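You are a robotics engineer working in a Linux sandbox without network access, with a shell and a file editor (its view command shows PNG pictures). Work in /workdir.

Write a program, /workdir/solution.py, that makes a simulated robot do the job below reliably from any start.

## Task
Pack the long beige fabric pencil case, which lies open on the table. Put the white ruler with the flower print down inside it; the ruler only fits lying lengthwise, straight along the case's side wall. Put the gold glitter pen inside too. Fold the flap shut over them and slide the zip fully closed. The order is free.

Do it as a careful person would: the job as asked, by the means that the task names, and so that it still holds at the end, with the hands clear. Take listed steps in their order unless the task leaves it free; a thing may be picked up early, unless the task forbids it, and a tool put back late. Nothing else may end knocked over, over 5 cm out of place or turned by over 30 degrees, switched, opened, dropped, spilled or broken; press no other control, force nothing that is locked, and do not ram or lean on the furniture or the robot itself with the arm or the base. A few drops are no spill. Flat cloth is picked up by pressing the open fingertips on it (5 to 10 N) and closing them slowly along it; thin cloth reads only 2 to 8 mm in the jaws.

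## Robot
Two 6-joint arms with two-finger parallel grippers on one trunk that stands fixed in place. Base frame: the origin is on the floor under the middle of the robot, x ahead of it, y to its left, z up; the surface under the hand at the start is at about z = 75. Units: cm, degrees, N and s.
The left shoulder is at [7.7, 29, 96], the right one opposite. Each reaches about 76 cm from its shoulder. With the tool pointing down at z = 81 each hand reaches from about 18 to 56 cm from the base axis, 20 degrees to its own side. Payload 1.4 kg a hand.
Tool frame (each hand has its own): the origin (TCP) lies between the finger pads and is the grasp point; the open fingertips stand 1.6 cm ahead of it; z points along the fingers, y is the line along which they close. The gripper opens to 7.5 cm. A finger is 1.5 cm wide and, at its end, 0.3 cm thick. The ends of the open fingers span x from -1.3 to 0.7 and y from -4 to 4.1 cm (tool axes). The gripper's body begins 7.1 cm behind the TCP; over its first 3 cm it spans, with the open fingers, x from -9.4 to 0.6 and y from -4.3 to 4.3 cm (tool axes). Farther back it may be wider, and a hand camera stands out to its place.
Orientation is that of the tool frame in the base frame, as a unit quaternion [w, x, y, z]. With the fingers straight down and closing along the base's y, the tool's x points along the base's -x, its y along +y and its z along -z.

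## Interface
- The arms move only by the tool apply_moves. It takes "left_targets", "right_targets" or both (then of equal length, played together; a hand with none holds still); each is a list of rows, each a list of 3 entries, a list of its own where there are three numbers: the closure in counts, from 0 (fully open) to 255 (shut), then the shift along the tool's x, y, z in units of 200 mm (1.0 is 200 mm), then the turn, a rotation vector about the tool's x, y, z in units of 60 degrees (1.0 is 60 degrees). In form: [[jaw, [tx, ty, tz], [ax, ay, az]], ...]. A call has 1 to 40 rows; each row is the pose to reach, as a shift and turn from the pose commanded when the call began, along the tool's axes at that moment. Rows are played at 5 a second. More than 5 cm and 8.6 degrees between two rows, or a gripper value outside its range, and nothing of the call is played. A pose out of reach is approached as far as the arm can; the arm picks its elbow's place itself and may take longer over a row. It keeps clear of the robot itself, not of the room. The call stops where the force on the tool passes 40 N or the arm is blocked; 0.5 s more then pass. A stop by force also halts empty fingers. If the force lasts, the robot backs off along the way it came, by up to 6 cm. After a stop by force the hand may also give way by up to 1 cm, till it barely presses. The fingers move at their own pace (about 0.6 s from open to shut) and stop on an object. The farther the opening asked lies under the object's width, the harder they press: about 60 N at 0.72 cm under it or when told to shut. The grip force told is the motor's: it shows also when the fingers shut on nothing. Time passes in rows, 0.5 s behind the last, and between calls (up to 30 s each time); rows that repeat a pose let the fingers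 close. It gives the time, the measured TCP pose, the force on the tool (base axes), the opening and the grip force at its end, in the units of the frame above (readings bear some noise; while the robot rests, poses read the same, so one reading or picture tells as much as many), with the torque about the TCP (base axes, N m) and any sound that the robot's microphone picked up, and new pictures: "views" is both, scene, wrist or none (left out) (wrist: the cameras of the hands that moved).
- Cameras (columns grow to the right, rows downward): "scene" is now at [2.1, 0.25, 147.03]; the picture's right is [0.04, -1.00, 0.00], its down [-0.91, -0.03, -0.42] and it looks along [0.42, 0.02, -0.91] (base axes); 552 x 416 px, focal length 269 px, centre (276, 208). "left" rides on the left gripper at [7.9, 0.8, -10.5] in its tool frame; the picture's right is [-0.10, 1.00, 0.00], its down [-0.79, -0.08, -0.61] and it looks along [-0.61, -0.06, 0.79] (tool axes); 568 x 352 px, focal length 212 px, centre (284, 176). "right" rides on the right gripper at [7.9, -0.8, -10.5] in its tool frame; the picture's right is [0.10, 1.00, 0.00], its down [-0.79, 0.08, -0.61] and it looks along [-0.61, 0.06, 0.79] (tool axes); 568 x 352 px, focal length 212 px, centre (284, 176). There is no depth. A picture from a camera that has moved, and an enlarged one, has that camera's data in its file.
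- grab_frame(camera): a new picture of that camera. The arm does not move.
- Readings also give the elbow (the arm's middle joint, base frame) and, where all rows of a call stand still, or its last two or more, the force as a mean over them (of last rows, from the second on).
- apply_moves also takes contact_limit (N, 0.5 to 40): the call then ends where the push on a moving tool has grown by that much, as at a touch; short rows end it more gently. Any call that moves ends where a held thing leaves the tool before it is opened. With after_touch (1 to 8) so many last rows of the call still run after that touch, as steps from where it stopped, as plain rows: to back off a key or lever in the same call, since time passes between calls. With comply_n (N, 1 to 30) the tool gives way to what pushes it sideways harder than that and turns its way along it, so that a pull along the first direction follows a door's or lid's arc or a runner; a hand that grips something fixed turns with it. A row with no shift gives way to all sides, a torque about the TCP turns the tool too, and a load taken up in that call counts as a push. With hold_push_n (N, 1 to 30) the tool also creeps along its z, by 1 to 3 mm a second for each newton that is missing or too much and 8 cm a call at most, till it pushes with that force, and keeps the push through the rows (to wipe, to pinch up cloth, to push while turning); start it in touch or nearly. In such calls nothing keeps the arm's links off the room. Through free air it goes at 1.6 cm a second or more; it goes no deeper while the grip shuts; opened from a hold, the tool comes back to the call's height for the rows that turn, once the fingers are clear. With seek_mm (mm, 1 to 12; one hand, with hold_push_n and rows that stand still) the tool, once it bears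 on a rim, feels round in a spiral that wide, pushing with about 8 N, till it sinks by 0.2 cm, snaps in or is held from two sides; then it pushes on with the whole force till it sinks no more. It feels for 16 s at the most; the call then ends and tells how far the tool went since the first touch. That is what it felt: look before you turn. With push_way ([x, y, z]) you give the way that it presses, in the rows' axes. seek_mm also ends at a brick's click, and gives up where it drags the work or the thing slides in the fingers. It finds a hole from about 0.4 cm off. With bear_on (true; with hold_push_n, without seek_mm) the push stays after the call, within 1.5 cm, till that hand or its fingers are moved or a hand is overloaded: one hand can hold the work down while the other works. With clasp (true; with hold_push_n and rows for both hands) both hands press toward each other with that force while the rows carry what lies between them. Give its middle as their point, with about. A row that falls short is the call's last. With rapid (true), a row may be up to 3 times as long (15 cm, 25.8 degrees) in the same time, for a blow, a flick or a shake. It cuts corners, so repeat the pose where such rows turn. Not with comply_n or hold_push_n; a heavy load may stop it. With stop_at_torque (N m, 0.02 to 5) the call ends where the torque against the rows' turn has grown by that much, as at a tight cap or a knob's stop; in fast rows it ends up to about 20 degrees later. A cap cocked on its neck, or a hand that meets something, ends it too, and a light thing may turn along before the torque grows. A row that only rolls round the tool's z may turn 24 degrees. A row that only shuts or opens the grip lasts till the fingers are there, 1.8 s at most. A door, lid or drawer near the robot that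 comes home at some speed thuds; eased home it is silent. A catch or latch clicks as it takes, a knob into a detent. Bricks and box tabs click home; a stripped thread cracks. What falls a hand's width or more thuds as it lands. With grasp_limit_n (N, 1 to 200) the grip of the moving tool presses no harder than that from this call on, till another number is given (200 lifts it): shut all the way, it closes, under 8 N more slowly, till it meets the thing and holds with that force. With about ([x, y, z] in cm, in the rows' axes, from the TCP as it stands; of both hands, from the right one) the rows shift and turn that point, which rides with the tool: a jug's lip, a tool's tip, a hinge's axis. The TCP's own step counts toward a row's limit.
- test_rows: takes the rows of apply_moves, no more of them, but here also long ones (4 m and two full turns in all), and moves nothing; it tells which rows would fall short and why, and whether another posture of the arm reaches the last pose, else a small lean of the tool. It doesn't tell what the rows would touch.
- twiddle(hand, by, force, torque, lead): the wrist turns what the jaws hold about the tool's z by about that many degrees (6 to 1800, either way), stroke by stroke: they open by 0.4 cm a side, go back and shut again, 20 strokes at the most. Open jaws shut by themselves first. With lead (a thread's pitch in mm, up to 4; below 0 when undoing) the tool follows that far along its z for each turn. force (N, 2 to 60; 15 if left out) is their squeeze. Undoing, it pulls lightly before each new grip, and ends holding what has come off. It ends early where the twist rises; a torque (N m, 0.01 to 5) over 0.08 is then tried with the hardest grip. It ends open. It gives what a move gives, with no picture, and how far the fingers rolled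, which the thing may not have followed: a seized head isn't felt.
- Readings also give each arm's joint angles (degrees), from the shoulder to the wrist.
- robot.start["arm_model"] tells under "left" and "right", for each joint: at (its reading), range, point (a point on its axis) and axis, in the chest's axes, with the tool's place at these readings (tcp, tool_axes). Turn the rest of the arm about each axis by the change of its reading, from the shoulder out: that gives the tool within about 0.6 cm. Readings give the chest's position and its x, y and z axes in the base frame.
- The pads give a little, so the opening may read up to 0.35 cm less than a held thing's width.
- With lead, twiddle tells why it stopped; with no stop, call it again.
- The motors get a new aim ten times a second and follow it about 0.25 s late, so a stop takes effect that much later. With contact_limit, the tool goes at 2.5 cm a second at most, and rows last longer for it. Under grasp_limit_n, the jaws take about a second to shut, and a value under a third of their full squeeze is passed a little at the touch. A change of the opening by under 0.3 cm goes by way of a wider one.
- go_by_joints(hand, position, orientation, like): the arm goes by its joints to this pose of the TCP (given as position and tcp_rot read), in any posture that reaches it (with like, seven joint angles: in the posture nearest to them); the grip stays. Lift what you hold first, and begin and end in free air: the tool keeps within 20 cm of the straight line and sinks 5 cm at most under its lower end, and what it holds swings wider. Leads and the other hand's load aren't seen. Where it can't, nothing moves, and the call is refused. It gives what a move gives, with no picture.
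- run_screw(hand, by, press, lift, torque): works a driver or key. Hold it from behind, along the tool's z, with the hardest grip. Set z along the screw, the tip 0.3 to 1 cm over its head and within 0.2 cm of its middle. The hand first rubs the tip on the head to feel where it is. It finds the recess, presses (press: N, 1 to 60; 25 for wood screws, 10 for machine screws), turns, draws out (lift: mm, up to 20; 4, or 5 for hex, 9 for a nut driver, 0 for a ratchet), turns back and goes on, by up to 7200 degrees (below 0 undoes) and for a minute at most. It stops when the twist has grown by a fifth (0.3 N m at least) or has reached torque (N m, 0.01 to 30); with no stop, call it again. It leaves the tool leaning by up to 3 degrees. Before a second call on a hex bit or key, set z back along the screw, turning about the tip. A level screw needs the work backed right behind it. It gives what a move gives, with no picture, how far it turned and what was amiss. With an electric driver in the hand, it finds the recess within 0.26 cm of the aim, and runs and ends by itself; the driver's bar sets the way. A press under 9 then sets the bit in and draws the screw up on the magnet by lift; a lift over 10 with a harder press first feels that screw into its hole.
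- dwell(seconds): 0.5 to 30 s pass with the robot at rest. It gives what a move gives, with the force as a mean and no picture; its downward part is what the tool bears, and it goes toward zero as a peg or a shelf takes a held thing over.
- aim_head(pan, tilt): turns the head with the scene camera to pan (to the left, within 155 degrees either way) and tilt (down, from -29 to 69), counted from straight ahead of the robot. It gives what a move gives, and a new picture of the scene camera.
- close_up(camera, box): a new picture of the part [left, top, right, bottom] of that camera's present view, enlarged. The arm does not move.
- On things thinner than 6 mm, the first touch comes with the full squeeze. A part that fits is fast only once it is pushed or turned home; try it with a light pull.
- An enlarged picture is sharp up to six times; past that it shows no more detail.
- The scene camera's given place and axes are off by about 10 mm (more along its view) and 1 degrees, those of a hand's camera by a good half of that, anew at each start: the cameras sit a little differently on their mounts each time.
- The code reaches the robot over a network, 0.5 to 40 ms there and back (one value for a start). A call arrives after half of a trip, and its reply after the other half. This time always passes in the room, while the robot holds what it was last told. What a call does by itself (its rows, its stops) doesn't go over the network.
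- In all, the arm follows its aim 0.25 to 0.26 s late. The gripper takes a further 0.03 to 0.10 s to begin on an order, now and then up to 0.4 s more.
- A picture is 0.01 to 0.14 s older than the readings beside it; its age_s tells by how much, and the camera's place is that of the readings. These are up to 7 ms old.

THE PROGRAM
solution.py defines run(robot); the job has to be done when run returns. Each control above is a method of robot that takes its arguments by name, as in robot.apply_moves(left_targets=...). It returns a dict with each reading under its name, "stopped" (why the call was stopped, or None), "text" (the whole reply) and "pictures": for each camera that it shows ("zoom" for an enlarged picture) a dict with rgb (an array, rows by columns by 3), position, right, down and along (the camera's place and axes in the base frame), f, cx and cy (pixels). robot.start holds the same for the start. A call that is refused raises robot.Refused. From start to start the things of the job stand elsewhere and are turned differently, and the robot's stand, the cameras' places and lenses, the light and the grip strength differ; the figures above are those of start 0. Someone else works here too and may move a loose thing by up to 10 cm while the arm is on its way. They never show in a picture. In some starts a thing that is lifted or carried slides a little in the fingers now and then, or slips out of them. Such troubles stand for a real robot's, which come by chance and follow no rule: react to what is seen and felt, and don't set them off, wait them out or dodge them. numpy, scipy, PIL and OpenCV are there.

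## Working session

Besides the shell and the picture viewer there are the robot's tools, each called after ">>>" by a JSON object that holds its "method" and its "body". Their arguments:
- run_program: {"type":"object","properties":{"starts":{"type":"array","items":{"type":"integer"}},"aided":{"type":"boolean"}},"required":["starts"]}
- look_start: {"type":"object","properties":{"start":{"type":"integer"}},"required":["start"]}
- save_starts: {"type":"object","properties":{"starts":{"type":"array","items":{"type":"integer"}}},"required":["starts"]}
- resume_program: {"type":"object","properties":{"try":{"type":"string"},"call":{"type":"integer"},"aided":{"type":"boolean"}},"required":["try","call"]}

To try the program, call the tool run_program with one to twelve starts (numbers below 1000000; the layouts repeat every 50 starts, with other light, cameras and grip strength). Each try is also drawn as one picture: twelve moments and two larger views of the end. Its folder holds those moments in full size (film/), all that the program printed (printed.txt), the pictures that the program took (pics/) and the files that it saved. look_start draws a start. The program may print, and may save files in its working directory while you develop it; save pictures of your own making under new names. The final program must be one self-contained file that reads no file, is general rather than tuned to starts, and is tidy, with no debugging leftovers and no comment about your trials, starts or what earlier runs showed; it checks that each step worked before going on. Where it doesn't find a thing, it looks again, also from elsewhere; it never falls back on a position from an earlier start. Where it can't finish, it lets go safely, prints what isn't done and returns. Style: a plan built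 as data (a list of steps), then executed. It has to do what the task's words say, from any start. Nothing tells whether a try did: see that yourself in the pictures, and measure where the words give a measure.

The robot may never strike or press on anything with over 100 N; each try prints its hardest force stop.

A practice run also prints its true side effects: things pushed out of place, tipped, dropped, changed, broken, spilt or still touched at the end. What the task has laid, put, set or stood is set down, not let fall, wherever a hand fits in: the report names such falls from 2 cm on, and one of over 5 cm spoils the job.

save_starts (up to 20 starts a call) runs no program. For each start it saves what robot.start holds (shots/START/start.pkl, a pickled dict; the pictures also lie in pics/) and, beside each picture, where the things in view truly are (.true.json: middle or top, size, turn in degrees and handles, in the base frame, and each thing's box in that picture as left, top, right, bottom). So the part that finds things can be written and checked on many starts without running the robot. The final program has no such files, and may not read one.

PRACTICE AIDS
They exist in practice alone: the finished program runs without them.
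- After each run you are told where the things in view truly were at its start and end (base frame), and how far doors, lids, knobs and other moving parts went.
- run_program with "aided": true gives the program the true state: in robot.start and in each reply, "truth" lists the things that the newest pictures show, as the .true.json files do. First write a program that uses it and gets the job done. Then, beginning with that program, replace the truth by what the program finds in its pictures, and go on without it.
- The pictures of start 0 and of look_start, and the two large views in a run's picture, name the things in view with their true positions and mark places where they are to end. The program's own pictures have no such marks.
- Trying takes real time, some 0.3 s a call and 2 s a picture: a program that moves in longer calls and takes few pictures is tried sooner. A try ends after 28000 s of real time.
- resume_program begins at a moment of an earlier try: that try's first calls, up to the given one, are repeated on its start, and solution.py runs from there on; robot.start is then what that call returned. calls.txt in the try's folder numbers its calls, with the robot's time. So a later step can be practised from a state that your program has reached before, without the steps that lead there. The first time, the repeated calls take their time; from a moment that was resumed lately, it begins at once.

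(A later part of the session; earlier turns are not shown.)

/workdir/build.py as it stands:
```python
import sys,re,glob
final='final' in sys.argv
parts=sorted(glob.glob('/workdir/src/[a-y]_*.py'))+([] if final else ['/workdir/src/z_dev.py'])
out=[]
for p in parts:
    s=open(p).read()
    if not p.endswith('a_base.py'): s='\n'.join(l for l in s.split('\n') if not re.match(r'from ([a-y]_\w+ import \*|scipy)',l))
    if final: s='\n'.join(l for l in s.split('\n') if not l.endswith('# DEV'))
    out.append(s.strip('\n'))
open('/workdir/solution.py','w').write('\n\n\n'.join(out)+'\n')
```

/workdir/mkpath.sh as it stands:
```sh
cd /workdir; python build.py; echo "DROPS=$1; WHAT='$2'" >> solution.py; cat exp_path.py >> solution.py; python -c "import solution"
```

```bash
cd /workdir && cat src/d_find.py
```

```text
from c_arm import *
from scipy.optimize import least_squares

# ---------------------------------------- finding the things

LYING, PROPPED = [1, 1, 0.25, 0.7, 0.7, 3], [1, 1, 0.4, 5, 2, 3]  # how far a thing's pose may be from the guess


def best(ways):
    """The way with the highest rating, which is its first entry."""
    return max(ways, key=lambda way: way[0])


def heading(pose):
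    return np.degrees(np.arctan2(pose[1, 0], pose[0, 0]))


def level(pose):
    """The pose without its tilt."""
    return shift(*pose[:3, 3]) @ turn(z=heading(pose))


def is_propped(pose):
    """Tells whether a thing in this pose is off the desk, at least with one end."""
    return pose[2, 3] > DESK + 1


class Job:
    """What is known of the robot and of the things on the desk."""

    def __init__(self, robot):
        self.robot, self.reply = robot, robot.start
        self.arms = [Arm(self, side) for side in SIDES]
        self.loose = ['case', 'ruler', 'pen']
        self.places, self.shapes = {}, dict(SHAPES)
        self.home = None  # where the case lay before the hands touched it
        self.shots = []  # the hands' pictures of it there, each after its arm and joint angles
        self.slider = None  # points between which the fingers last had the slider
        self.scenes, self.scene_error = [], np.eye(4)  # the scene camera's views straight ahead

    def other(self, arm):
        return self.arms[1 - self.arms.index(arm)]


def box_around(view, points, margin, least):
    """The part of the picture around these points, for a close-up at least this many pixels wide."""
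    pixels, size = view.project(points), np.array(view.clear.shape[::-1])
    half = size * np.clip(max(np.ptp(pixels, axis=0) / size) * margin, least / size[0], 1) / 2
    middle = np.clip((pixels.min(0) + pixels.max(0)) / 2, half, size - half)
    return np.r_[middle - half, middle + half].astype(int).tolist()


def is_background(job, pose):
    """Tells whether this place still looks as it did at first, when none of the things lay there."""
    first, now = job.scenes[0], job.scenes[-1]
    pixels = first.project(carry(pose, np.mgrid[-5:6, -1:1:9j, 0:1][..., 0].T))
    change = np.where(first.sees(pixels), norm(sample(now.soft - first.soft, pixels), axis=2), np.inf)
    return np.median(change.max(0)) < 50


def find_on_desk(job, view, name):
    """The thing's place in the scene camera's view, checked in a close-up, or None."""
    last, found = job.places.get(name), []
    yaws, flips = (np.arange(0, 360, 6), (0, 180)) if name == 'case' else (np.arange(0, 180, 4), (0,))
    if name == 'case' and last is not None:
        yaws, flips = heading(last) + np.arange(-60, 61, 6), (0,)
    for tone, shape in itertools.product((BRIGHT, WARM), job.shapes[name]):
        rough = [hit for y in (-30, 0, 30)
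                 for hit in rough_places(view, tone, shape, shift(42, y, DESK), (20, 15), yaws, 3, 0.3)]
        for score, guess in sorted(rough, key=lambda hit: -hit[0])[:3]:
            box = box_around(view, carry(guess, CORNERS[name]), 1.6, 110)
            close = View(job.robot.close_up(camera='scene', box=box)['pictures']['zoom'])
            quality, pose = best(search(close, shape, guess @ turn(z=flip), [1, 1, 0.01, 0.01, 0.01, 4], 2)
                                 for flip in flips)
            moved = 0 if last is None else apart(last, pose)[0]
            doubt = np.clip(moved - 13, 0, 12) / 100 + 0.5 * (moved > 9 and is_background(job, pose))
            found.append((quality + score - doubt, pose))
            if found[-1][0] > 1.7:
                break
        print('survey', name, np.round([f[0] for f in found], 2))  # DEV
        if best(found)[0] > 1.5:
            break
    rating, pose = best(found)
    return pose if rating > 1.4 else None


def resting(case, pose):
    """The pose that the ruler takes if it is let down from this one onto the desk and the case."""
    flat = shift(*pose[:2, 3], DESK) @ turn(z=heading(pose))
    skin = carry(inv(flat) @ case, SKIN)
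    under = np.vstack([skin[(abs(skin) < RULER.max(0))[:, :2].all(1)], RULER * [1, 1, 0]])
    slopes = np.mgrid[-0.6:0.6:41j, -0.3:0.3:7j].reshape(2, -1).T
    heights = (under[:, 2] - slopes @ under[:, :2].T).max(1) + 0.2 * norm(slopes, axis=1)
    tilt, roll = np.degrees(np.arctan(slopes[heights.argmin()]))
    return flat @ shift(z=heights.min()) @ turn(y=-tilt) @ turn(x=roll)


def ruler_fits(view, case, near):
    """Fits (quality, pose) of the ruler to white things near this place, as it would rest there.

    A fit straight along the case counts for less, since the case's own top can look alike.
    """
    eye, margins = view.pose[:3, 3], prism(range(-7, 8), [(-1.25, 0.2), (1.25, 0.2)])
    middle = shift(*near[:2, 3], DESK)
    for _, flat in rough_places(view, BLUE, [RULER + 2.5 * UP], middle, (13, 13), range(0, 180, 4), 3):
        ray = flat[:3, 3] + 2.5 * UP - eye
        for height in DESK + np.array([0, 1.5, 2.5, 3.5, 4.5]):
            guess = frame(eye + ray * (height - eye[2]) / ray[2], flat[:3, :3])
            guess = resting(case, guess) if height > DESK else guess
            if abs(guess[2, 3] - height) < 0.9:
                quality, pose = refine(view, [RULER], guess, [1.5, 1, 0.25, 4, 2, 4])
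                red, _, blue = np.median(sample(view.soft, view.project(carry(pose, margins))), 0)
                if blue > 0.85 * red:
                    yield quality - 0.2 * (abs(carry(inv(case) @ pose, margins)[:, 1]) < 4).all(), pose


def ruler_at_case(job, near):
    """The pose of the ruler on or at the case, near this place, as a hand's camera shows it; or None."""
    case = job.places['case']
    for arm in job.arms:
        with contextlib.suppress(Trouble):
            arm.travel(viewpoints(arm, shift(*near[:2, 3], DESK + 2), 1)[0])
            view = arm.look()
            arm.park()
            quality, pose = max(ruler_fits(view, case, near), key=lambda found: found[0], default=(0, case))
            dev_prop(job, arm, 'ruler', view, quality, pose, near)  # DEV
            if quality > 0.75:
                return pose if is_propped(pose) else level(pose)
    return None


def new_gold(view, case, old, old_case):
    """How much each pixel has turned golden, from 0 to 1, since the old view from about the same place."""
    def tones(image):
        return np.log(cv2.GaussianBlur(image, (0, 0), 1.2) + 12) @ np.float32([(1, 6, 12), (1, 0, -12), (1, -6, 0)]) / 3

    def aligned(pose, z):
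        square = prism((-9, 9), [(-3, z), (3, z)])
        corners = np.float32([old.project(carry(old_case, square)), view.project(carry(pose, square))])
        return tones(cv2.warpPerspective(old.rgb, cv2.getPerspectiveTransform(*corners), view.clear.shape[::-1]))

    now, by_case, by_desk = tones(view.rgb), aligned(case, 3.5), aligned(old_case, 0.5)
    change = np.min([norm(now - np.roll(then, step, (0, 1)), axis=2)
                     for then in (by_case, by_desk) for step in itertools.product((-2, 0, 2), repeat=2)], 0)
    fabric = np.median(sample(by_case, view.project(carry(case, prism(range(-8, 9), [(1.2, 4)]))))[:, 1])
    golden = np.clip(1 + (now[..., 1] - max(fabric, 0.6)) / 0.3, 0, 1)
    return cv2.GaussianBlur(np.clip(4 * change - 0.3, 0, 1) * golden, (0, 0), 2)


def likeliest_pen(votes):
    """The mean vote and the pose of the pen that has the most votes(points) along it, in the case's frame."""
    def rated(lines):
        points = lines[:, None, :3] + np.linspace(-7, 7, 22)[:, None] * unit(lines[:, None, 3:])
        return votes(points).mean(1) - abs(points[..., 2] - points[..., 2].clip(PEN_RADIUS, 7)).max(1)

    random = np.random.default_rng(0)
    grid = np.mgrid[-20:20:0.5, -15:15:0.5, 0.5:7:0.5].reshape(3, 80, -1).T
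    a, b = random.choice(grid.reshape(-1, 3)[np.argsort(-votes(grid).ravel())[:400]], (2, 6000))
    lines = np.c_[a + random.uniform(size=(len(a), 1)) * (b - a), unit(b - a)][norm(b - a, axis=1) > 2]
    for size in np.geomspace(1.5, 0.1, 12):
        lines = np.repeat(lines[np.argsort(-rated(lines))[:30]], 50, 0)
        lines += size * random.normal(size=lines.shape) * np.repeat([0.3, 0.05], 3)
        lines[:, :3] += size * random.normal(size=(len(lines), 1)) * lines[:, 3:]
    rating, (x, y, z, *way) = best(zip(rated(lines), lines))
    yaw, tilt = np.degrees([np.arctan2(way[1], way[0]), np.arcsin(unit(way)[2])])
    if abs(tilt) < 8 and z < CASE_TOP + PEN_RADIUS:
        z, tilt = CASE_TOP * (z > 2.6) + PEN_RADIUS, 0
    return rating, shift(x, y, z) @ turn(z=yaw) @ turn(y=-tilt) @ shift(z=-PEN_RADIUS)


def behind_case(eye, points):
    """Tells, in the case's frame, which of the points it hides from the eye."""
    x, y, _ = np.moveaxis(points + (eye - points) * (3.6 - points[..., 2:]) / (eye[2] - points[..., 2:]), -1, 0)
    through_slot, over_case = (abs(x) < 7.9) & (abs(y + 1.6) < 1.7), (abs(x) < 9.2) & (abs(y + 0.6) < 3)
    return (points[..., 2] < 3.6) & np.where((abs(points[..., :2]) < [9.2, 2.4]).all(-1), ~through_slot, over_case)


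def pen_at_case(job):
    """The pose of the pen on, at or in the case, from what is new in a hand's views of the case; or None."""
    def votes(points):
        total, count = 0.3, 1
        for view, case, gold in looks:
            pixels = view.project(carry(case, points))
            seen = view.sees(pixels) & ~behind_case(carry(inv(case), view.pose[:3, 3]), points)
            total, count = total + seen * sample(gold, pixels), count + seen
        return total / count

    arm, looks = min(job.arms, key=lambda arm: norm(arm_root(arm.side) - job.home[:3, 3])), []
    for _, angles, picture in [shot for shot in job.shots if shot[0] is arm]:
        tool = place(arm.side, angles + arm.offsets)
        arm.travel(tool)
        old, view = hand_view(picture, tool, arm.mount, 7.5), arm.look()
        _, old_case = search(old, OPEN_CASE, job.home, LYING, 2)
        quality, case = search(view, OPEN_CASE, job.places['case'], LYING, 2)
        if quality > 0.6:
            looks.append((view, case, new_gold(view, case, old, old_case)))
    arm.park()
    rating, pose = likeliest_pen(votes)
    dev_pen(job, looks, rating, pose if looks else None)  # DEV
    return job.places['case'] @ pose if rating > 0.55 else None


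def is_at_case(job, pose):
    """Tells whether a thing that lay or fell here may be touching the case."""
    axis = carry(inv(job.places['case']) @ pose, prism(range(-8, 9, 2), [(0, 0)]))
    return (abs(axis[:, :2] - [1.5, -0.8]) < [14, 7]).all(1).any()


def is_at_slot(job, pose, within):
    """Tells whether a thing in this pose has its middle, seen from above, this near to that of the opening."""
    return (abs((inv(job.places['case']) @ pose)[:2, 3] - [0, -1]) < within).all()


def look_at_case(job, found, last):
    """Mends what the scene camera has found, if the thing being packed may have landed on the case or behind it."""
    if 'ruler' in job.loose:
        near = [pose for pose in (job.places['ruler'], last['ruler']) if is_at_case(job, pose)]
        pose = ruler_at_case(job, near[0]) if near else None
        if pose is not None:
            found['ruler'] = job.places['ruler'] = pose
    elif 'pen' in job.loose and (found['pen'] is None or is_propped(last['pen']) and is_at_case(job, last['pen'])):
        pose = pen_at_case(job)
        if pose is None:
            return
        low = carry(pose, CORNERS['pen'])[:, 2].max() < DESK + CASE_TOP
        if not is_at_slot(job, pose, 3 if low else (1.5, 1.2)):
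            found['pen'] = job.places['pen'] = pose
        elif found['pen'] is None:
            job.places['pen'] = pose


def survey(job):
    """Finds the loose things with the scene camera, turning the head if one is missing."""
    for arm in job.arms:
        arm.park()
    found, last = {}, dict(job.places)
    for pan, tilt in ((0, 62), (25, 55), (-25, 55)):
        view = View(job.robot.aim_head(pan=pan, tilt=tilt)['pictures']['scene'])
        job.scenes += [] if pan else [view]
        for arm in job.arms:
            view.hide_balls(arm.balls(arm.pose))
        for name in job.loose:
            if found.get(name) is None:
                found[name] = find_on_desk(job, view, name)
            if found[name] is not None:
                view.hide(carry(found[name], CORNERS[name]), 1)
                job.places[name] = job.scene_error @ found[name]
        if all(found[name] is not None for name in job.loose):
            break
    if job.home is not None and len(job.loose) > 1:
        look_at_case(job, found, last)
    for name in [name for name in job.loose if found[name] is None]:
        require(job.home is not None and name != 'case' and is_at_slot(job, job.places[name], 3),
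                f'the {name} is not seen on the desk')
        print(f'The {name} fell at the opening of the case and is not on the desk: it is taken to be inside.')
        job.loose.remove(name)


def viewpoints(arm, case, count=5):
    """Poses that show the arm the whole case, with joint angles as unlike as can be."""
    poses = [shift(*case[:3, 3]) @ turn(x, y) @ turn(z=z) @ hand(-3.5, 0, 14.5)
             for x in range(-45, 46, 15) for y in range(-45, 46, 15) for z in range(0, 360, 30) if np.hypot(x, y) < 55]
    poses = [pose for pose in poses if arm.height(pose) > 9.5 and arm.ease([pose]) > 10]
    require(poses, f'the {arm.side} hand can get no view of the case')
    angles = np.array([arm.joints(pose) for pose in poses]) * [1, 1, 1, 1, 1, 0.5]
    chosen = [int(np.argmin([pose[2, 2] for pose in poses]))]
    while len(chosen) < count:
        chosen.append(int(norm(angles[:, None] - angles[chosen], axis=2).min(1).argmax()))
    return [poses[k] for k in sorted(chosen, key=lambda k: angles[k, 5])]


def calibrate(job):
    """Measures the hand cameras' places and the joints' offsets from views of the case, and the case's place."""
    shots = []
    for arm in job.arms:
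        for pose in viewpoints(arm, job.places['case']):
            arm.travel(pose)
            shots.append((arm, arm.angles, arm.picture()))
        arm.park()
        arm.mount, quality = find_mount(arm.side, [picture for owner, _, picture in shots if owner is arm])
        print('mount', round(quality, 2))  # DEV
        require(quality > 0.6, f'the {arm.side} camera does not show its fingers')

    def sightings(case, offsets, spread, span):
        for arm, angles, picture in shots:
            k = job.arms.index(arm)
            tool = place(arm.side, angles + offsets[k])
            quality, pose = search(hand_view(picture, tool, arm.mount, 7.5), OPEN_CASE, case, spread, span)
            yield quality, k, angles, inv(tool) @ pose

    def misses(x):
        case = guess @ shift(*x[12:14]) @ turn(z=x[14])
        for quality, k, angles, seen in found:
            miss = shift(z=-2) @ inv(case) @ place(job.arms[k].side, angles + x[6 * k:6 * k + 6]) @ seen @ shift(z=2)
            trust = np.clip(5 * quality - 3.5, 0.05, 1)
            yield trust * np.r_[miss[:3, 3] / 0.2, rotation_vector(miss) / [1.2, 0.7, 0.4]]

    ends = [job.places['case'] @ turn(z=z) for z in (0, 180)]
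    found, guess = max(((list(sightings(case, np.zeros((2, 6)), [2, 2, 1, 3, 3, 4], 5)), case) for case in ends),
                       key=lambda pair: sum(sighting[0] for sighting in pair[0]))
    prior = np.r_[np.tile([0.8, 1.8, 2.0, 2.3, 1.2, 2.0], 2), 1.5, 1.5, 2.0]
    for again in (True, False):
        x = least_squares(lambda x: np.r_[np.ravel(list(misses(x))), x / prior], np.zeros(15), loss='soft_l1').x
        case, offsets = guess @ shift(*x[12:14]) @ turn(z=x[14]), x[:12].reshape(2, 6)
        print('calibration', x.round(1), 'q', np.round([f[0] for f in found], 2), 'res', np.sqrt(np.mean(np.square(list(misses(x))), 1)).round(1))  # DEV
        if again:
            found = list(sightings(case, offsets, [0.5, 0.5, 0.5, 2, 2, 1.5], 0.6))
    require(np.median([sighting[0] for sighting in found]) > 0.8 and np.median(np.abs(list(misses(x)))) < 1.5,
            'the views of the case do not agree')
    job.scene_error = shift(*case[:3, 3] - guess[:3, 3])
    job.places = {name: job.scene_error @ pose for name, pose in job.places.items()} | {'case': case}
    job.home, job.shots = case, shots
    for arm, own in zip(job.arms, offsets):
        arm.offsets = own
        arm.goal = arm.pose


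def sight(job, arm, name, span=3.0):
    """Takes the thing's place from the hand's camera. Returns the view and the first of its shapes that fits."""
    view, propped = arm.look(), name == 'ruler' and is_propped(job.places[name])
    if arm.load:
        view.hide(carry(arm.pose @ arm.held, CORNERS[arm.load]), 8)
    view.hide_balls(job.other(arm).balls(job.other(arm).pose))
    spread = PROPPED if propped else LYING
    fits = [(*search(view, shape, job.places[name], spread, span), shape) for shape in job.shapes[name]]
    quality, pose, shape = next(found for found in fits if found[0] > best(fits)[0] - 0.18)
    dev_sight(job, arm, name, view, quality, pose, shape)  # DEV
    require(quality > 0.7, f'the {name} is not where it was')
    job.places[name] = pose if propped else level(pose)
    return view, shape


def sight_by_case(job, arm, name, span):
    """Takes the place of a thing that rests on the case from that of the case, if enough of it is in view."""
    on_case = inv(job.places['case']) @ job.places[name]
    with contextlib.suppress(Trouble):
        sight(job, arm, 'case', span)
    job.places[name] = job.places['case'] @ on_case


def measure_load(arm, viewer, spread):
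    """Measures, with the viewer's camera, how the thing lies in the arm's hand."""
    view = viewer.look()
    if viewer is not arm:
        view.hide(carry(arm.pose, fingers(arm.gap)))
    quality, pose = refine(view, SHAPES[arm.load][0], arm.pose @ arm.held, spread, 20)
    dev_load(arm, view, quality, pose)  # DEV
    require(quality > 0.6, f'the {arm.load} is not seen in the hand')
    arm.held = inv(arm.pose) @ pose
```

```bash
cd /workdir && cat src/e_carry.py src/f_pack.py
```

```text
from d_find import *

# ---------------------------------------- picking up and carrying

CARRY_HEIGHT = 7.0
PITCHES = (-10, 0, 10, 20, 30)
Grasp = collections.namedtuple('Grasp', 'along width force')
GRASPS = {'ruler': Grasp(0.0, 3.0, 18), 'pen': Grasp(-4.5, 1.0, 25)}
LEANS = {'ruler': (0,), 'pen': (0, -26, 26)}  # sideways, to get the fingers down beside the case
BODY_BOX, FLAP_BOX, RING_BOX = np.array([[(-9.2, -2.4, -1.0), (9.2, 2.4, 4.8)], [(-9.2, -4.0, 2.0), (9.2, -2.4, 4.8)],
                                         [(9.2, -1.9, -1.0), (12.8, 2.1, 3.8)]])


def clearance(job, pose, gap):
    """How far a hand in this pose, with its jaws at this gap, stays from the case, its open flap and its ring."""
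    local = carry(inv(job.places['case']) @ pose, np.vstack([fingers(gap), Arm.HOUSING]))
    return min(norm(local - np.clip(local, *box), axis=1).min() for box in (BODY_BOX, FLAP_BOX, RING_BOX))


def clear_of_ring(job, name):
    """The shift along the case that takes the thing out from under the key ring, if it lies there."""
    case, free = job.places['case'], RING_BOX[1, 0] + 1.8
    footprint = np.mgrid[-1:1:17j, -1:1:3j, 0:1].reshape(3, -1).T * CORNERS[name].max(0)
    x, y, z = carry(inv(case) @ job.places[name], footprint).T
    return shift(*case[:3, 0] * (free - x[(x > 8) & (abs(y) < 3) & (z < 1.5)].min(initial=free)))


def room_around(job, name, pose):
    """How far a thing in this pose is from the other things, seen from above."""
    def axis(pose):
        return carry(pose, np.outer(np.linspace(-8, 8, 9), [1, 0, 0]))[:, :2]

    return min(cdist(axis(pose), axis(job.places[other])).min() for other in job.loose if other != name)


def over_thing(along, z, pitch, lean):
    """The hand this high over its grip, in the thing's frame; it leans sideways about the pen's axis."""
    return shift(z=PEN_RADIUS) @ turn(x=lean) @ hand(along, 0, z - PEN_RADIUS, pitch)


def opening(name, lying, lean):
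    """How far apart the fingers are as they come down round the thing."""
    return 4.7 if name == 'ruler' else 2.3 if lean or is_propped(lying) else 3.5


def rate_pick(job, arm, name, lying, along, pitch, lean=0):
    """How well the arm can grip a thing that lies so, or 2 cm farther off, at this point along it."""
    poses = [lying @ over_thing(along - back, z, pitch, lean) for back, z in ((0, 0), (0, -1), (2, 4), (3, 10))]
    outward = poses[0][:3, 3] - arm_root(arm.side)
    ease = min(arm.ease(poses), max(arm.ease([shift(*2 * unit(outward)) @ poses[0]]), -40))
    room, above = (clearance(job, shift(z=z) @ poses[0], opening(name, lying, lean))
                   for z in (0, 1.5 * is_propped(lying)))
    return ease - abs(pitch) / 2 - abs(lean) / 2 - 6 * max(1.5 - room, 0) if above > 0.15 else -np.inf


def pick(job, arm, name, flip, along, pitch, lean=0):
    """Grips the thing across its width with the fingertips on the desk, and lifts it."""
    grasp, propped = GRASPS[name], is_propped(job.places[name])
    look = sight_by_case if propped and name == 'pen' else sight
    job.places[name] = job.places[name] @ turn(z=flip)

    def above(z, back=0):
        return job.places[name] @ over_thing(along - back, z, pitch, lean)

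    arm.aim_jaws(7.5)
    arm.travel(above(10, 3))
    look(job, arm, name, 5)
    hover = (3.5, 2) if clearance(job, above(3.5, 2), 7.5) > 1.5 else (6.5, 1)
    print('hover', hover, round(clearance(job, above(3.5, 2), 7.5), 1), round(clearance(job, above(0), opening(name, job.places[name], lean)), 1))  # DEV
    arm.settle(above(*hover))
    look(job, arm, name, 3)
    require(apart(arm.goal, above(*hover))[0] < 1.5, f'the {name} has moved')
    arm.grip(opening(name, job.places[name], lean))
    arm.settle(above(1.5))
    if look is sight:
        arm.line(above(-0.4), step=0.6, free=False)
        arm.press(0.7, 0.4 if propped else 1.5)
    else:
        arm.line(above(0), step=0.6, free=False)
    arm.grip(0, grasp.force)
    require(abs(arm.gap - grasp.width) < 0.4, f'the fingers missed the {name}')
    arm.load, arm.held, arm.width = name, inv(hand(along, 0, 0, pitch)), arm.gap
    note(job, 'gripped', arm)  # DEV
    low, high = (clear_of_ring(job, name) @ above(z) for z in (1.1, CARRY_HEIGHT))
    print('aside', apart(low, above(1.1))[0].round(1))  # DEV
    arm.follow(between(arm.goal, above(1.1), 0.7, 5) + between(above(1.1), low, 1, 5) + between(low, high, 2, 5))
    note(job, 'lifted', arm)  # DEV
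    require(arm.holds, f'the {name} slipped out')


def pick_anyhow(job, name):
    """Picks the thing up wherever it is best gripped; by its very end only as a last resort. Returns the arm."""
    end = CORNERS[name][:, 0].max() - 0.9
    costs = {0: 0, -3: 3, 3: 3, -5.5: 5.5, 5.5: 5.5, -end: 40, end: 40}
    ways = itertools.product(job.arms, (0, 180), costs, PITCHES, LEANS[name])
    rating, arm, *way = best((rate_pick(job, arm, name, job.places[name] @ turn(z=flip), along, *angles) - costs[along],
                              arm, flip, along, *angles) for arm, flip, along, *angles in ways)
    print('relay', name, rating, arm.side, way)  # DEV
    require(rating > -np.inf, f'the {name} is out of reach')
    pick(job, arm, name, *way)
    return arm


def clutter(job, spot, eye=None):
    """How much the desk's colours stand out at and around a thing in this spot: under it, or behind it for the eye."""
    points = carry(spot, np.mgrid[-10:11, -4:5, 0:1].reshape(3, -1).T)
    if eye is not None:
        points = eye + (points - eye) * (eye[2] - DESK) / np.maximum(eye[2] - points[:, 2:], 0.1)
    colours = sample(job.scenes[-1].soft, job.scenes[-1].project(carry(inv(job.scene_error), points)))
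    return abs(colours - np.median(colours, 0)).max(1)


def set_down(job, arm, rate=lambda spot: 0):
    """Lays what the hand holds on a bare part of the desk."""
    name = arm.load

    def rated(spot, lean):
        pose = spot @ turn(x=lean) @ inv(arm.held)
        pose = shift(z=-arm.height(pose)) @ pose
        ease = arm.ease([pose, shift(z=CARRY_HEIGHT) @ pose])
        if ease < 0 or clearance(job, pose, arm.gap) < 1:
            return -np.inf, spot, pose
        return ease + rate(spot) - clutter(job, spot).max() / 3 - apart(pose, arm.pose)[0] / 4, spot, pose

    lean = min((0, 65, -65), key=lambda lean: (turn(x=lean) @ inv(arm.held))[2, 2])
    spots = [shift(x, y, DESK) @ turn(z=z)
             for x in range(34, 47, 4) for y in range(-28, 29, 4) for z in range(0, 360, 30)]
    rating, spot, pose = best(rated(spot, lean) for spot in spots if room_around(job, name, spot) > 9)
    print('set down', name, round(rating) if rating > -1e9 else rating, spot[:2, 3], round(heading(spot)), lean)  # DEV
    require(rating > -np.inf, f'there is no place to lay the {name}')
    arm.travel(shift(z=CARRY_HEIGHT) @ pose)
    arm.line(shift(z=0.5) @ pose)
    arm.press(0.4, 2.5)
    arm.load, job.places[name] = None, spot
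    arm.grip(arm.gap + 1.5)
    arm.line(shift(z=CARRY_HEIGHT + 2) @ pose)
    arm.park()


def choose_way(job, name, puts):
    """The best of the puts (rating, arm, pitch, ...), with the end to pick the thing by.

    Where the thing rests on the case, or none goes well with the way it lies, it is first laid where one does.
    """
    def rated(lying):
        return best((put[0] + rate_pick(job, put[1], name, lying @ turn(z=flip), GRASPS[name].along, put[2])
                     - abs(heading(lying @ turn(z=flip))) / 30, flip, put) for put in puts for flip in (0, 180))

    puts = [put for put in puts if put[0] > -np.inf]
    require(puts, 'the case is out of reach')
    if is_propped(job.places[name]) or rated(job.places[name])[0] < -15:
        set_down(job, pick_anyhow(job, name), lambda spot: rated(spot)[0])
    rating, flip, put = rated(job.places[name])
    print(name, 'plan', round(rating), flip, put[1].side, put[2:])  # DEV
    return flip, *put[1:]


def on_edge(giver):
    """From the ruler's frame to one whose z runs across its face toward the hand that takes it from the giver."""
    return shift(z=0.1) @ turn(x=90 * SIDES[giver.side])


def face_grip(pitch):
    """The grip on the faces of the ruler on edge, just under its upper edge."""
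    return hand(-4, 0, 0.35, pitch)


def meeting_place(job, giver, gives, taker, takes):
    """Where both hands, gripping so, can hold the ruler: near where it lies, and over the bare desk."""
    def rated(pose):
        near = norm(pose[:2, 3] - job.places['ruler'][:2, 3]) / 3 + 3 * max(9 - room_around(job, 'ruler', pose), 0)
        grips = [(giver, [pose @ gives, pose @ gives @ shift(x=1, z=-9)]),
                 (taker, [pose @ takes, pose @ takes @ shift(z=-8)])]
        if min(carry(poses[0], arm.HOUSING)[:, 2].min() for arm, poses in grips) < DESK + 6.5:
            return -np.inf, pose
        behind = clutter(job, pose, (grips[0][1][1] @ giver.mount)[:3, 3]).mean()
        return min(arm.ease(poses) for arm, poses in grips) - near - behind / 4, pose

    rating, pose = best(rated(shift(x, y, DESK + z) @ turn(z=yaw) @ turn(y=-tilt) @ turn(x=-roll * SIDES[giver.side]))
                        for z in (8.5, 12) for x in (42, 37, 47) for y in range(-30, 31, 6) for yaw in (0, -20, 20)
                        for tilt in (0, -15, 15) for roll in (45, 33, 57))
    print('meeting', rating, pose[:3, 3], rotation_vector(pose).round(), 'room', room_around(job, 'ruler', pose))  # DEV
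    require(rating > -np.inf, 'the hands can not meet')
    return pose


def take_ruler(job, giver, flip, pitch, taker_pitch):
    """Picks the ruler up by its edges and passes it to the other hand, which grips its faces."""
    taker, takes = job.other(giver), on_edge(giver) @ face_grip(taker_pitch)
    meeting = meeting_place(job, giver, hand(0, 0, 0, pitch), taker, takes)
    waiting, sign = meeting @ takes @ shift(z=-8), SIDES[taker.side]
    waiting[1, 3] = sign * max(sign * waiting[1, 3], sign * job.places['ruler'][1, 3] + 24, sign * meeting[1, 3] + 18)
    taker.aim_jaws(2.5)
    if taker.ease([waiting]) > 0:
        taker.travel(waiting)
    pick(job, giver, 'ruler', flip, 0, pitch)
    giver.travel(meeting @ inv(giver.held))
    measure_load(giver, giver, [1, 0.03, 0.2, 0.3, 4, 0.3])
    taker.travel(giver.pose @ giver.held @ takes @ shift(z=-8))
    require(giver.holds, 'the ruler slipped out')
    grip = giver.pose @ giver.held @ takes
    taker.settle(grip @ shift(z=-2.5), 0.3)
    taker.settle(grip, step=1.0)
    note(job, 'met', giver)  # DEV
    taker.grip(0.9)
    with contextlib.suppress(Trouble):
        taker.grip(0, 25)
    if taker.gap > 0.3:
        taker.grip(0)
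    require(0.05 < taker.gap < 0.3, 'the second hand missed the ruler')
    taker.load, taker.held, taker.width = 'ruler', inv(takes), taker.gap
    giver.load = None
    giver.grip(6)
    note(job, 'taken', taker)  # DEV
    giver.aim_jaws(7.5)
    giver.line(giver.goal @ shift(z=-4), giver.goal @ shift(x=1, z=-9))
    measure_load(taker, giver, [1, 0.6, 0.3, 1, 1, 4])
    giver.park()
    return taker
from e_carry import *


# ---------------------------------------- packing

# Leans for going into the opening, each with its cost.
RULER_ROLLS = ((-18, 0), (-10, 2), (-28, 5), (10, 2))
PEN_ROLLS = ((-20, 0), (-10, 3), (-28, 3), (0, 7), (10, 12))


def slot(case, roll, flip):
    """The middle of the case's opening, leaning by the roll."""
    return case @ shift(0, -0.97, 3.5) @ turn(x=-roll) @ turn(z=flip)


def ruler_path(case, roll, flip):
    """Poses of the ruler on edge: one end dips in and slides home, the other follows, and it goes down."""
    floor = -3.05 / np.cos(np.radians(roll))
    corners = ((-7.2, 5.0, 10), (-7.2, 1.5, 10), (-7.2, -0.9, 10), (-8.45, -0.9, 10), (-8.5, -0.9, 0), (-8.3, floor, 0))
    return [slot(case, roll, flip) @ shift(x, 0, z) @ turn(y=-tilt) @ shift(8.2, 0, 1.55) for x, z, tilt in corners]


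def pen_path(case, roll, flip):
    """Poses of the pen, gripped near its high end: the low end dips in, slides home and goes down to the floor."""
    corners = ((-5.0, 7.5), (-5.0, 3.8), (-5.0, 1.3), (-3.4, 1.0), (-3.4, -0.1))
    return [slot(case, roll, flip) @ shift(x, 0, z) @ turn(y=11) @ shift(4.5, 0, -PEN_RADIUS) for x, z in corners]


def put_in(job, arm, path, gaps, lean):
    """Brings the load along the path into the case and sets the jaws to the gaps; they come out along the lean."""
    name = arm.load
    arm.travel(path()[0])
    sight(job, arm, 'case')
    high, over, *way, down = path()
    arm.settle(over, 0.2)
    note(job, 'over', arm)  # DEV
    for poses in (way, [down]):
        require(arm.holds, f'the {name} slipped out')
        arm.line(*poses, step=0.7, free=False)
        note(job, 'in', arm)  # DEV
        require(arm.miss()[2] < 0.7, f'the {name} does not go in')
    for gap in gaps:
        arm.grip(gap)
    require(abs(arm.gap - arm.width) > 0.12, f'the {name} stays between the fingers')
    arm.load = None
    job.loose.remove(name)
    out = slot(job.places['case'], lean, 0)[:3, 2]
    arm.line(shift(*3 * out) @ arm.goal, step=0.6, free=False)
    arm.line(high)
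    note(job, 'let go', arm, name)  # DEV
    arm.park()


def pack_ruler(job):
    """Puts the ruler into the case on its edge, leaning so that it lies down on its print where the arms allow."""
    def puts(giver):
        for (roll, cost), flip, pitch in itertools.product(RULER_ROLLS, (0, 180), (15, 5, 25, 35)):
            poses = [pose @ face_grip(pitch) for pose in ruler_path(job.places['case'], roll, flip)]
            print_up = SIDES[giver.side] * np.cos(np.radians(flip)) * roll < 0
            yield job.other(giver).ease(poses) - cost - abs(pitch - 15) / 3 - 30 * print_up, roll, flip, pitch

    def path():
        return [pose @ inv(taker.held @ on_edge(giver)) for pose in ruler_path(job.places['case'], roll, flip)]

    if 'ruler' not in job.loose:
        return
    chosen = {giver: best(puts(giver)) for giver in job.arms}
    ways = [(rating, giver, pitch, *put) for giver, (rating, *put) in chosen.items() for pitch in PITCHES]
    end, giver, pitch, roll, flip, taker_pitch = choose_way(job, 'ruler', ways)
    taker = take_ruler(job, giver, end, pitch, taker_pitch)
    put_in(job, taker, path, [0.65], np.sign(roll) * max(abs(roll), 23))


def pack_pen(job):
    """Lowers the pen into the case, one end first."""
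    def puts(arm, pitch):
        for (roll, cost), flip in itertools.product(PEN_ROLLS, (0, 180)):
            poses = [pose @ hand(along, 0, 0, pitch) for pose in pen_path(job.places['case'], roll, flip)]
            yield arm.ease(poses) - cost, arm, pitch, roll, flip

    def path():
        return [pose @ inv(arm.held) for pose in pen_path(job.places['case'], roll, flip)]

    if 'pen' not in job.loose:
        return
    along = GRASPS['pen'].along
    ways = [best(puts(arm, pitch)) for arm in job.arms for pitch in PITCHES]
    end, arm, pitch, roll, flip = choose_way(job, 'pen', ways)
    pick(job, arm, 'pen', end, along, pitch)
    put_in(job, arm, path, [1.5, 0.35], roll)
```

```bash
cd /workdir && cat src/g_close.py
```

```text
from f_pack import *

# ---------------------------------------- the flap and the zip

NIB = [0.45, 0, TIP]  # the fingertips' foremost point, in the tool's frame
ZIP_OPEN, ZIP_SHUT = -7.45, 8.55  # the slider's middle along the case
STRETCHES = [(-3.0, 0), (0.5, 25), (3.5, 25), (ZIP_SHUT + 0.4, 50)]  # where a draw may end, each with its merit
PRESS, HOLD, DRAW, TUG = np.array([(0, 0, -8), (0, 0, -13), (2.5, 0, 0), (6, 0, 0)])  # forces in the case's axes
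# Stances of a hand over a spot of the case, each after its cost.
UPRIGHT = [(abs(pitch) / 2 + abs(lean), turn(x=lean) @ turn(z=flip) @ hand(NIB[0], 0, 0, pitch))
           for flip in (0, 180) for pitch in range(-30, 41, 10) for lean in range(-24, 25, 8)]
LEANING = [((x * x + y * y) / 200, turn(x, y) @ turn(z=z) @ hand(0, 0, 0))
           for x in range(-56, 57, 14) for y in range(-56, 57, 14) for z in range(0, 360, 20) if np.hypot(x, y) < 60]


class Station:
    """A hand, and a way to hold it, for work with some force at some spots on the case."""

    def __init__(self, job, arm, cost, stance, spots, force):
        self.job, self.arm, self.stance = job, arm, stance
        self.poses = [self.at(*spot) for spot in spots]
        self.rating = arm.ease(self.poses) - cost
        if self.rating > -np.inf:
            pose, force = self.poses[-1], job.places['case'][:3, :3] @ force
            _, excess = arm.give(pose, force)
            self.rating = min(self.rating, arm.ease([arm.strained(pose, force)]) - cost) - 18 * (excess - 1)

    def at(self, x, y, z):
        """The tool's pose that puts the lowest point of its fingertips at this spot of the case."""
        return self.job.places['case'] @ shift(x, y, z) @ self.stance

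    def spot(self):
        """Where on the case the fingertips are."""
        return carry(inv(self.job.places['case']) @ self.arm.pose, NIB)

    def go_over(self, x, y):
        """Brings the open hand over this spot and looks at the case. Returns the view and the case's shape."""
        self.arm.aim_jaws(7.5)
        self.arm.travel(self.at(x, y, 8.5))
        return sight(self.job, self.arm, 'case', 2)

    def touch(self, gap, way, depth=0.5):
        """Brings the fingertips, this far apart, along the way to the case's top, until they touch it."""
        self.arm.grip(gap, 30)
        self.arm.settle(self.at(*way[0]))
        self.arm.line(*(self.at(*spot) for spot in way[1:]), step=0.5, free=False)
        self.arm.press(depth, depth + 0.7)
        require(self.spot()[2] > 2.7, 'the fingers found no top to the case')

    def push(self, force, along=0):
        """Pushes with this force, given in the case's axes, and moves so far along the case."""
        axes = self.job.places['case'][:3, :3]
        self.arm.push(axes @ force, along * axes[:, 0])

    def bears(self):
        """Tells whether the fingertips press on the case, and not on the desk beside it."""
        return self.arm.reading('ft_force')[2] > 4 and self.spot()[2] > 1.8

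    def rise(self):
        self.arm.line(shift(z=DESK + 9 - self.arm.goal[2, 3]) @ self.arm.goal, step=1.0, free=False)


def stations(job, arms, stances, spots, force):
    """The stations that reach all these spots, and can push with the force at the last one."""
    every = (Station(job, arm, cost, stance, spots, force) for arm in arms for cost, stance in stances
             if carry(stance, Arm.HOUSING)[:, 2].min() > 0.5)
    return [station for station in every if station.rating > -np.inf]


def covered(view, case):
    """Tells whether the case's opening looks like the fabric on the other side of the zip."""
    band = prism(np.arange(-6, 6.1, 0.5), [(y, 3.95) for y in (0.8, 1.0, 1.2, 1.4)])
    fabric, opening = (np.log(sample(view.soft, view.project(carry(case, band * [1, y, 1]))) + 12) for y in (1, -1))
    return np.median(abs(fabric - opening).mean(1)) < 0.25


def fold_flap(job):
    """Sweeps the flap up by closing the fingers round the case, then presses it down."""
    found = stations(job, job.arms, UPRIGHT, [(0, -1, 1.2), (0, -1, 8.5), (0, -1, 4)], PRESS)
    require(found, 'the case is out of reach')
    station = max(found, key=lambda station: station.rating)
    arm, at = station.arm, station.at
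    print('station', station.rating, arm.side, dev_stance(station))  # DEV
    job.other(arm).park()
    station.go_over(0, -0.9)
    arm.settle(at(0, -0.9, 5.5))
    arm.line(at(0, -0.9, 1.5), step=1.0)
    for gap, y in ((6.8, -0.7), (6.1, -0.45), (5.4, -0.2), (5.4, 0)):
        arm.aim_jaws(gap)
        arm.line(at(0, y, 1.5), free=False)
    arm.grip(0, 10)
    note(job, 'squeezed', arm)  # DEV
    arm.grip(6.5)
    arm.line(at(0, 0, 6), step=1.0)
    station.go_over(0, -0.9)
    station.touch(0, [(0, -1.7, 6), (0, -1.5, 4.6), (0, -0.8, 3.7)])
    station.push(PRESS)
    note(job, f'pressed {station.spot()} F {arm.reading("ft_force")}', arm)  # DEV
    pressed = station.bears() and station.spot()[2] < 4.7
    station.rise()
    view, shape = station.go_over(0, -0.9)
    print('flap', pressed, shape is SHUT_CASE, covered(view, job.places['case']))  # DEV
    require(pressed and (shape is SHUT_CASE or covered(view, job.places['case'])), 'the flap is not shut')
    job.shapes['case'] = [SHUT_CASE]


def side_views(job):
    """Hands, with poses in which their cameras show the whole zip aslant from its side; the best come first."""
    case, views = job.places['case'], {}
    for arm, (cost, stance) in itertools.product(job.arms, LEANING):
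        pose = case @ shift(z=4) @ stance @ shift(x=-1.5, z=-7.5)
        eye = (inv(case) @ pose @ arm.mount)[:3, 3] - [0, 0, 4]
        ends = carry(inv(pose @ arm.mount) @ case, [(-9.5, 0, 4.5), (9.5, 0, 4.5)])
        in_view = (abs(ends[:, :2] / ends[:, 2:] + [0, 0.45]) < [1.15, 0.27]).all()
        slant = np.degrees(np.arctan2(eye[1], eye[2]))
        if in_view and abs(abs(slant) - 43) < 10 and arm.height(pose) > 7.5:
            rating = arm.ease([pose]) - abs(abs(slant) - 43) - abs(eye[0] - 2) - apart(arm.pose, pose)[0] / 8
            views.setdefault((arm, slant > 0), []).append((rating, arm, pose))
    ranked = sorted(map(best, views.values()), key=lambda view: -view[0])
    return [(arm, pose) for rating, arm, pose in ranked if rating > -np.inf]


def slider_signs(view, case, xs):
    """How much the slider's tab stands out from the fabric, by its ends and its grey, if its middle is at these xs."""
    eye = carry(inv(case), view.pose[:3, 3]) - [0, 0, 4]

    def colours(xs):
        points = prism(xs, [(-eye[1] / eye[2] * up, 4.65) for up in np.arange(-0.3, 0.35, 0.1)])
        return np.log(sample(view.soft, view.project(carry(case, points.reshape(len(xs), -1, 3)))) + 12)

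    rear, front = (gaussian_filter(colours(xs + end), (2.8, 0, 0), order=(1, 0, 0)) for end in (-0.72, 0.72))
    overhangs = xs + 0.72 + (xs - eye[0]) * 0.65 / eye[2] > 8.8
    ends = np.where(overhangs, 0.3 * (rear * rear).mean((1, 2)), -(rear * front).mean((1, 2)))
    warmth = gaussian_filter(colours(xs - 0.35) @ [1, 0, -1], (4, 0))
    return np.sqrt(np.sqrt(np.maximum(ends, 0)) * np.maximum(np.median(warmth, 0) - warmth, 0).mean(1))


def find_slider(job):
    """Where along the case the slider is. It looks from one side after the other until there is little doubt."""
    xs, signs, views = np.arange(-7.8, 8.8, 0.05), 0, side_views(job)
    require(views, 'neither hand can get a view of the zip')
    for arm, pose in views:
        job.other(arm).park()
        arm.aim_jaws(7.5)
        arm.travel(pose)
        view, _ = sight(job, arm, 'case', 5)
        case = job.places['case']
        view = arm.look(box_around(view, carry(case, prism((-9.5, 9.5), [(0, 4), (0, 5)])), 1.05, 95))
        expected = [ZIP_OPEN] if job.slider is None else carry(inv(case), job.slider)[:, 0]
        surprise = abs(xs - np.clip(xs, min(expected), max(expected)))
        signs = signs + slider_signs(view, case, xs) * (1 + 1.5 * np.exp(-(surprise / 1.5) ** 2))
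        x = xs[signs.argmax()]
        lead = signs.max() / (signs[abs(xs - x) > 1.8].max() + 0.005)
        dev_slider(job, view, x, signs.max(), lead); print('   expected', np.round(expected, 2))  # DEV
        if lead > 2.5:
            break
    require(lead > (1 if surprise[signs.argmax()] < 1 else 1.5), 'the slider is not seen')
    return x


def plan_stretch(job, start):
    """A station that draws the slider on from the start, and how far; and one that holds the case down, and where."""
    def drawers(arm, end):
        spots = [(start, 0, 8.5), (end, 0, 8.5), (start, 0, 4), (end + 0.5, 0, 4)]
        for station in stations(job, [arm], UPRIGHT, spots, TUG if end > ZIP_SHUT else DRAW):
            coming = [shift(-3, 9 * SIDES[arm.side], 2) @ pose for pose in station.poses[:2]]
            yield station, np.vstack([arm.balls(pose) for pose in station.poses + coming])

    def holders(arm, x):
        found = stations(job, [arm], LEANING, [(x, 0, 8.5), (x, 0, 3.5)], HOLD)
        return [(station, x, arm.balls(station.at(x, 0, 4))) for station in found]

    ways = []
    for arm in job.arms:
        holds = [hold for x in (-7.6, -4.5, 7.6) for hold in holders(job.other(arm), x)]
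        for end, merit in STRETCHES:
            for (drawer, a), (holder, x, b) in itertools.product(drawers(arm, end), holds):
                if end > min(start + 1.5, ZIP_SHUT) and not start - 4 < x < end + 4:
                    room = (cdist(a[:, :3], b[:, :3]) - a[:, 3:] - b[:, 3]).min()
                    if room > 0.5:
                        rating = merit + drawer.rating + 0.7 * holder.rating + 10 * min(room, 2.5)
                        ways.append((rating, drawer, end, holder, x))
                        ROOM[ways[-1][1:]] = room  # DEV
    require(ways, 'the zip is out of reach')
    _, drawer, end, holder, hold = best(ways)  # DEV
    print(f'stretch {start:.1f} {end:.1f} hold {hold} room {ROOM[best(ways)[1:]]:.1f}', drawer.arm.side, round(drawer.rating), dev_stance(drawer), 'holder', round(holder.rating), dev_stance(holder))  # DEV
    return best(ways)[1:]


def draw_slider(job, start):
    """One hand holds the case down; the other pinches the slider and draws it on. Tells if that was to its stop."""
    drawer, end, holder, hold = plan_stretch(job, start)
    arm = drawer.arm
    arm.park()
    holder.go_over(hold, 0)
    holder.touch(0, [(hold, 0, 5.3), (hold, 0, 3.7)])
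    holder.push(HOLD)
    note(job, f'held {holder.spot()} F {holder.arm.reading("ft_force")}', holder.arm)  # DEV
    drawer.go_over(min(start + 4, end) if drawer.stance[0, 0] > 0 else start, 0)
    slant = abs(drawer.stance[2, 1])
    drawer.touch(2.0, [(start, 0, 5.3), (start, 0, 3.7)], 0.45 + slant)
    z0 = drawer.spot()[2]  # DEV
    arm.settle(shift(z=arm.miss()[2] + 0.13 - slant) @ arm.goal, 0.07)
    try:
        arm.grip(0)
    except Trouble:
        holder.push(HOLD)
    note(job, f'pinched {drawer.spot()} from {z0:.2f}', arm); dev_holder(holder, arm)  # DEV
    require(0.2 < arm.gap < 0.8, 'the fingers missed the slider')
    offset = drawer.spot()[0] - start
    stages = [(DRAW, x) for x in np.linspace(start, end, int((end - start) / 3) + 2)[1:]]
    for force, x in stages + [(TUG, end)] * (end > ZIP_SHUT):
        dev_holder(holder, arm)  # DEV
        require(holder.bears(), 'the case is not held down')
        slider = drawer.spot() - [offset, 0, 0]
        step = np.clip(x - slider[0], 0, 3.5)
        job.slider = carry(job.places['case'], [slider, slider + [step, 0, 0]])
        drawer.push(force, step)
        note(job, f'drawn {x:.1f} {drawer.spot()} F {arm.reading("ft_force")}', arm)  # DEV
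        require(arm.gap > 0.2, 'the slider slipped out')
        job.slider = carry(job.places['case'], [drawer.spot() - [offset, 0, 0]])
    dev_holder(holder, arm)  # DEV
    drawer.push(DRAW / 3)
    arm.grip(2.2)
    for station in (drawer, holder):
        station.rise()
        station.arm.park()
    note(job, 'zipped', arm)  # DEV
    return end > ZIP_SHUT


def close_zip(job):
    """Closes the zip stretch by stretch, until the slider has been drawn against its stop and is seen there."""
    x = find_slider(job)
    while True:
        start, stopped = x, draw_slider(job, x)
        x = find_slider(job)
        require(x > min(start + 1, ZIP_SHUT - 0.9), 'the slider has not moved on')
        if stopped and (x > ZIP_SHUT - 0.45 or x < start + 0.2):
            return


def put_back(job):
    """Looks whether the work has pushed the case away from its place, and if so lifts it back there."""
    for _ in range(3):
        distance, angle = apart(job.places['case'], job.home)
        if distance < 3 and angle < 15:
            return
        found = stations(job, job.arms, [(cost, stance) for cost, stance in UPRIGHT if abs(stance[2, 1]) < 0.2],
                         [(0, 0, 8.5), (0, 0, 1.0)], PRESS / 8)
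        require(found, 'the case is out of reach')
        station = max(found, key=lambda way: way.rating + way.arm.ease([job.home @ shift(z=2) @ way.stance]))
        arm, home = station.arm, job.home @ shift(z=1) @ station.stance
        job.other(arm).park()
        station.go_over(0, 0)
        arm.settle(station.at(0, 0, 5.5))
        arm.line(station.at(0, 0, 1), step=1.0)
        arm.grip(0, 10)
        require(arm.gap > 4, 'the fingers missed the case')
        arm.line(station.at(0, 0, 2), shift(z=1) @ home, shift(z=-0.3) @ home, step=1.0, free=False)
        arm.grip(7.5)
        station.rise()
        job.places['case'] = job.home
        station.go_over(0, 0)
    raise Trouble('the case is out of its place')
```

```bash
cd /workdir && sh mkpath.sh 1 pen && ls runs | tail -5
```

```text
058_start1429
058_start1433
058_start1437
058_start1441
058_start1445
```

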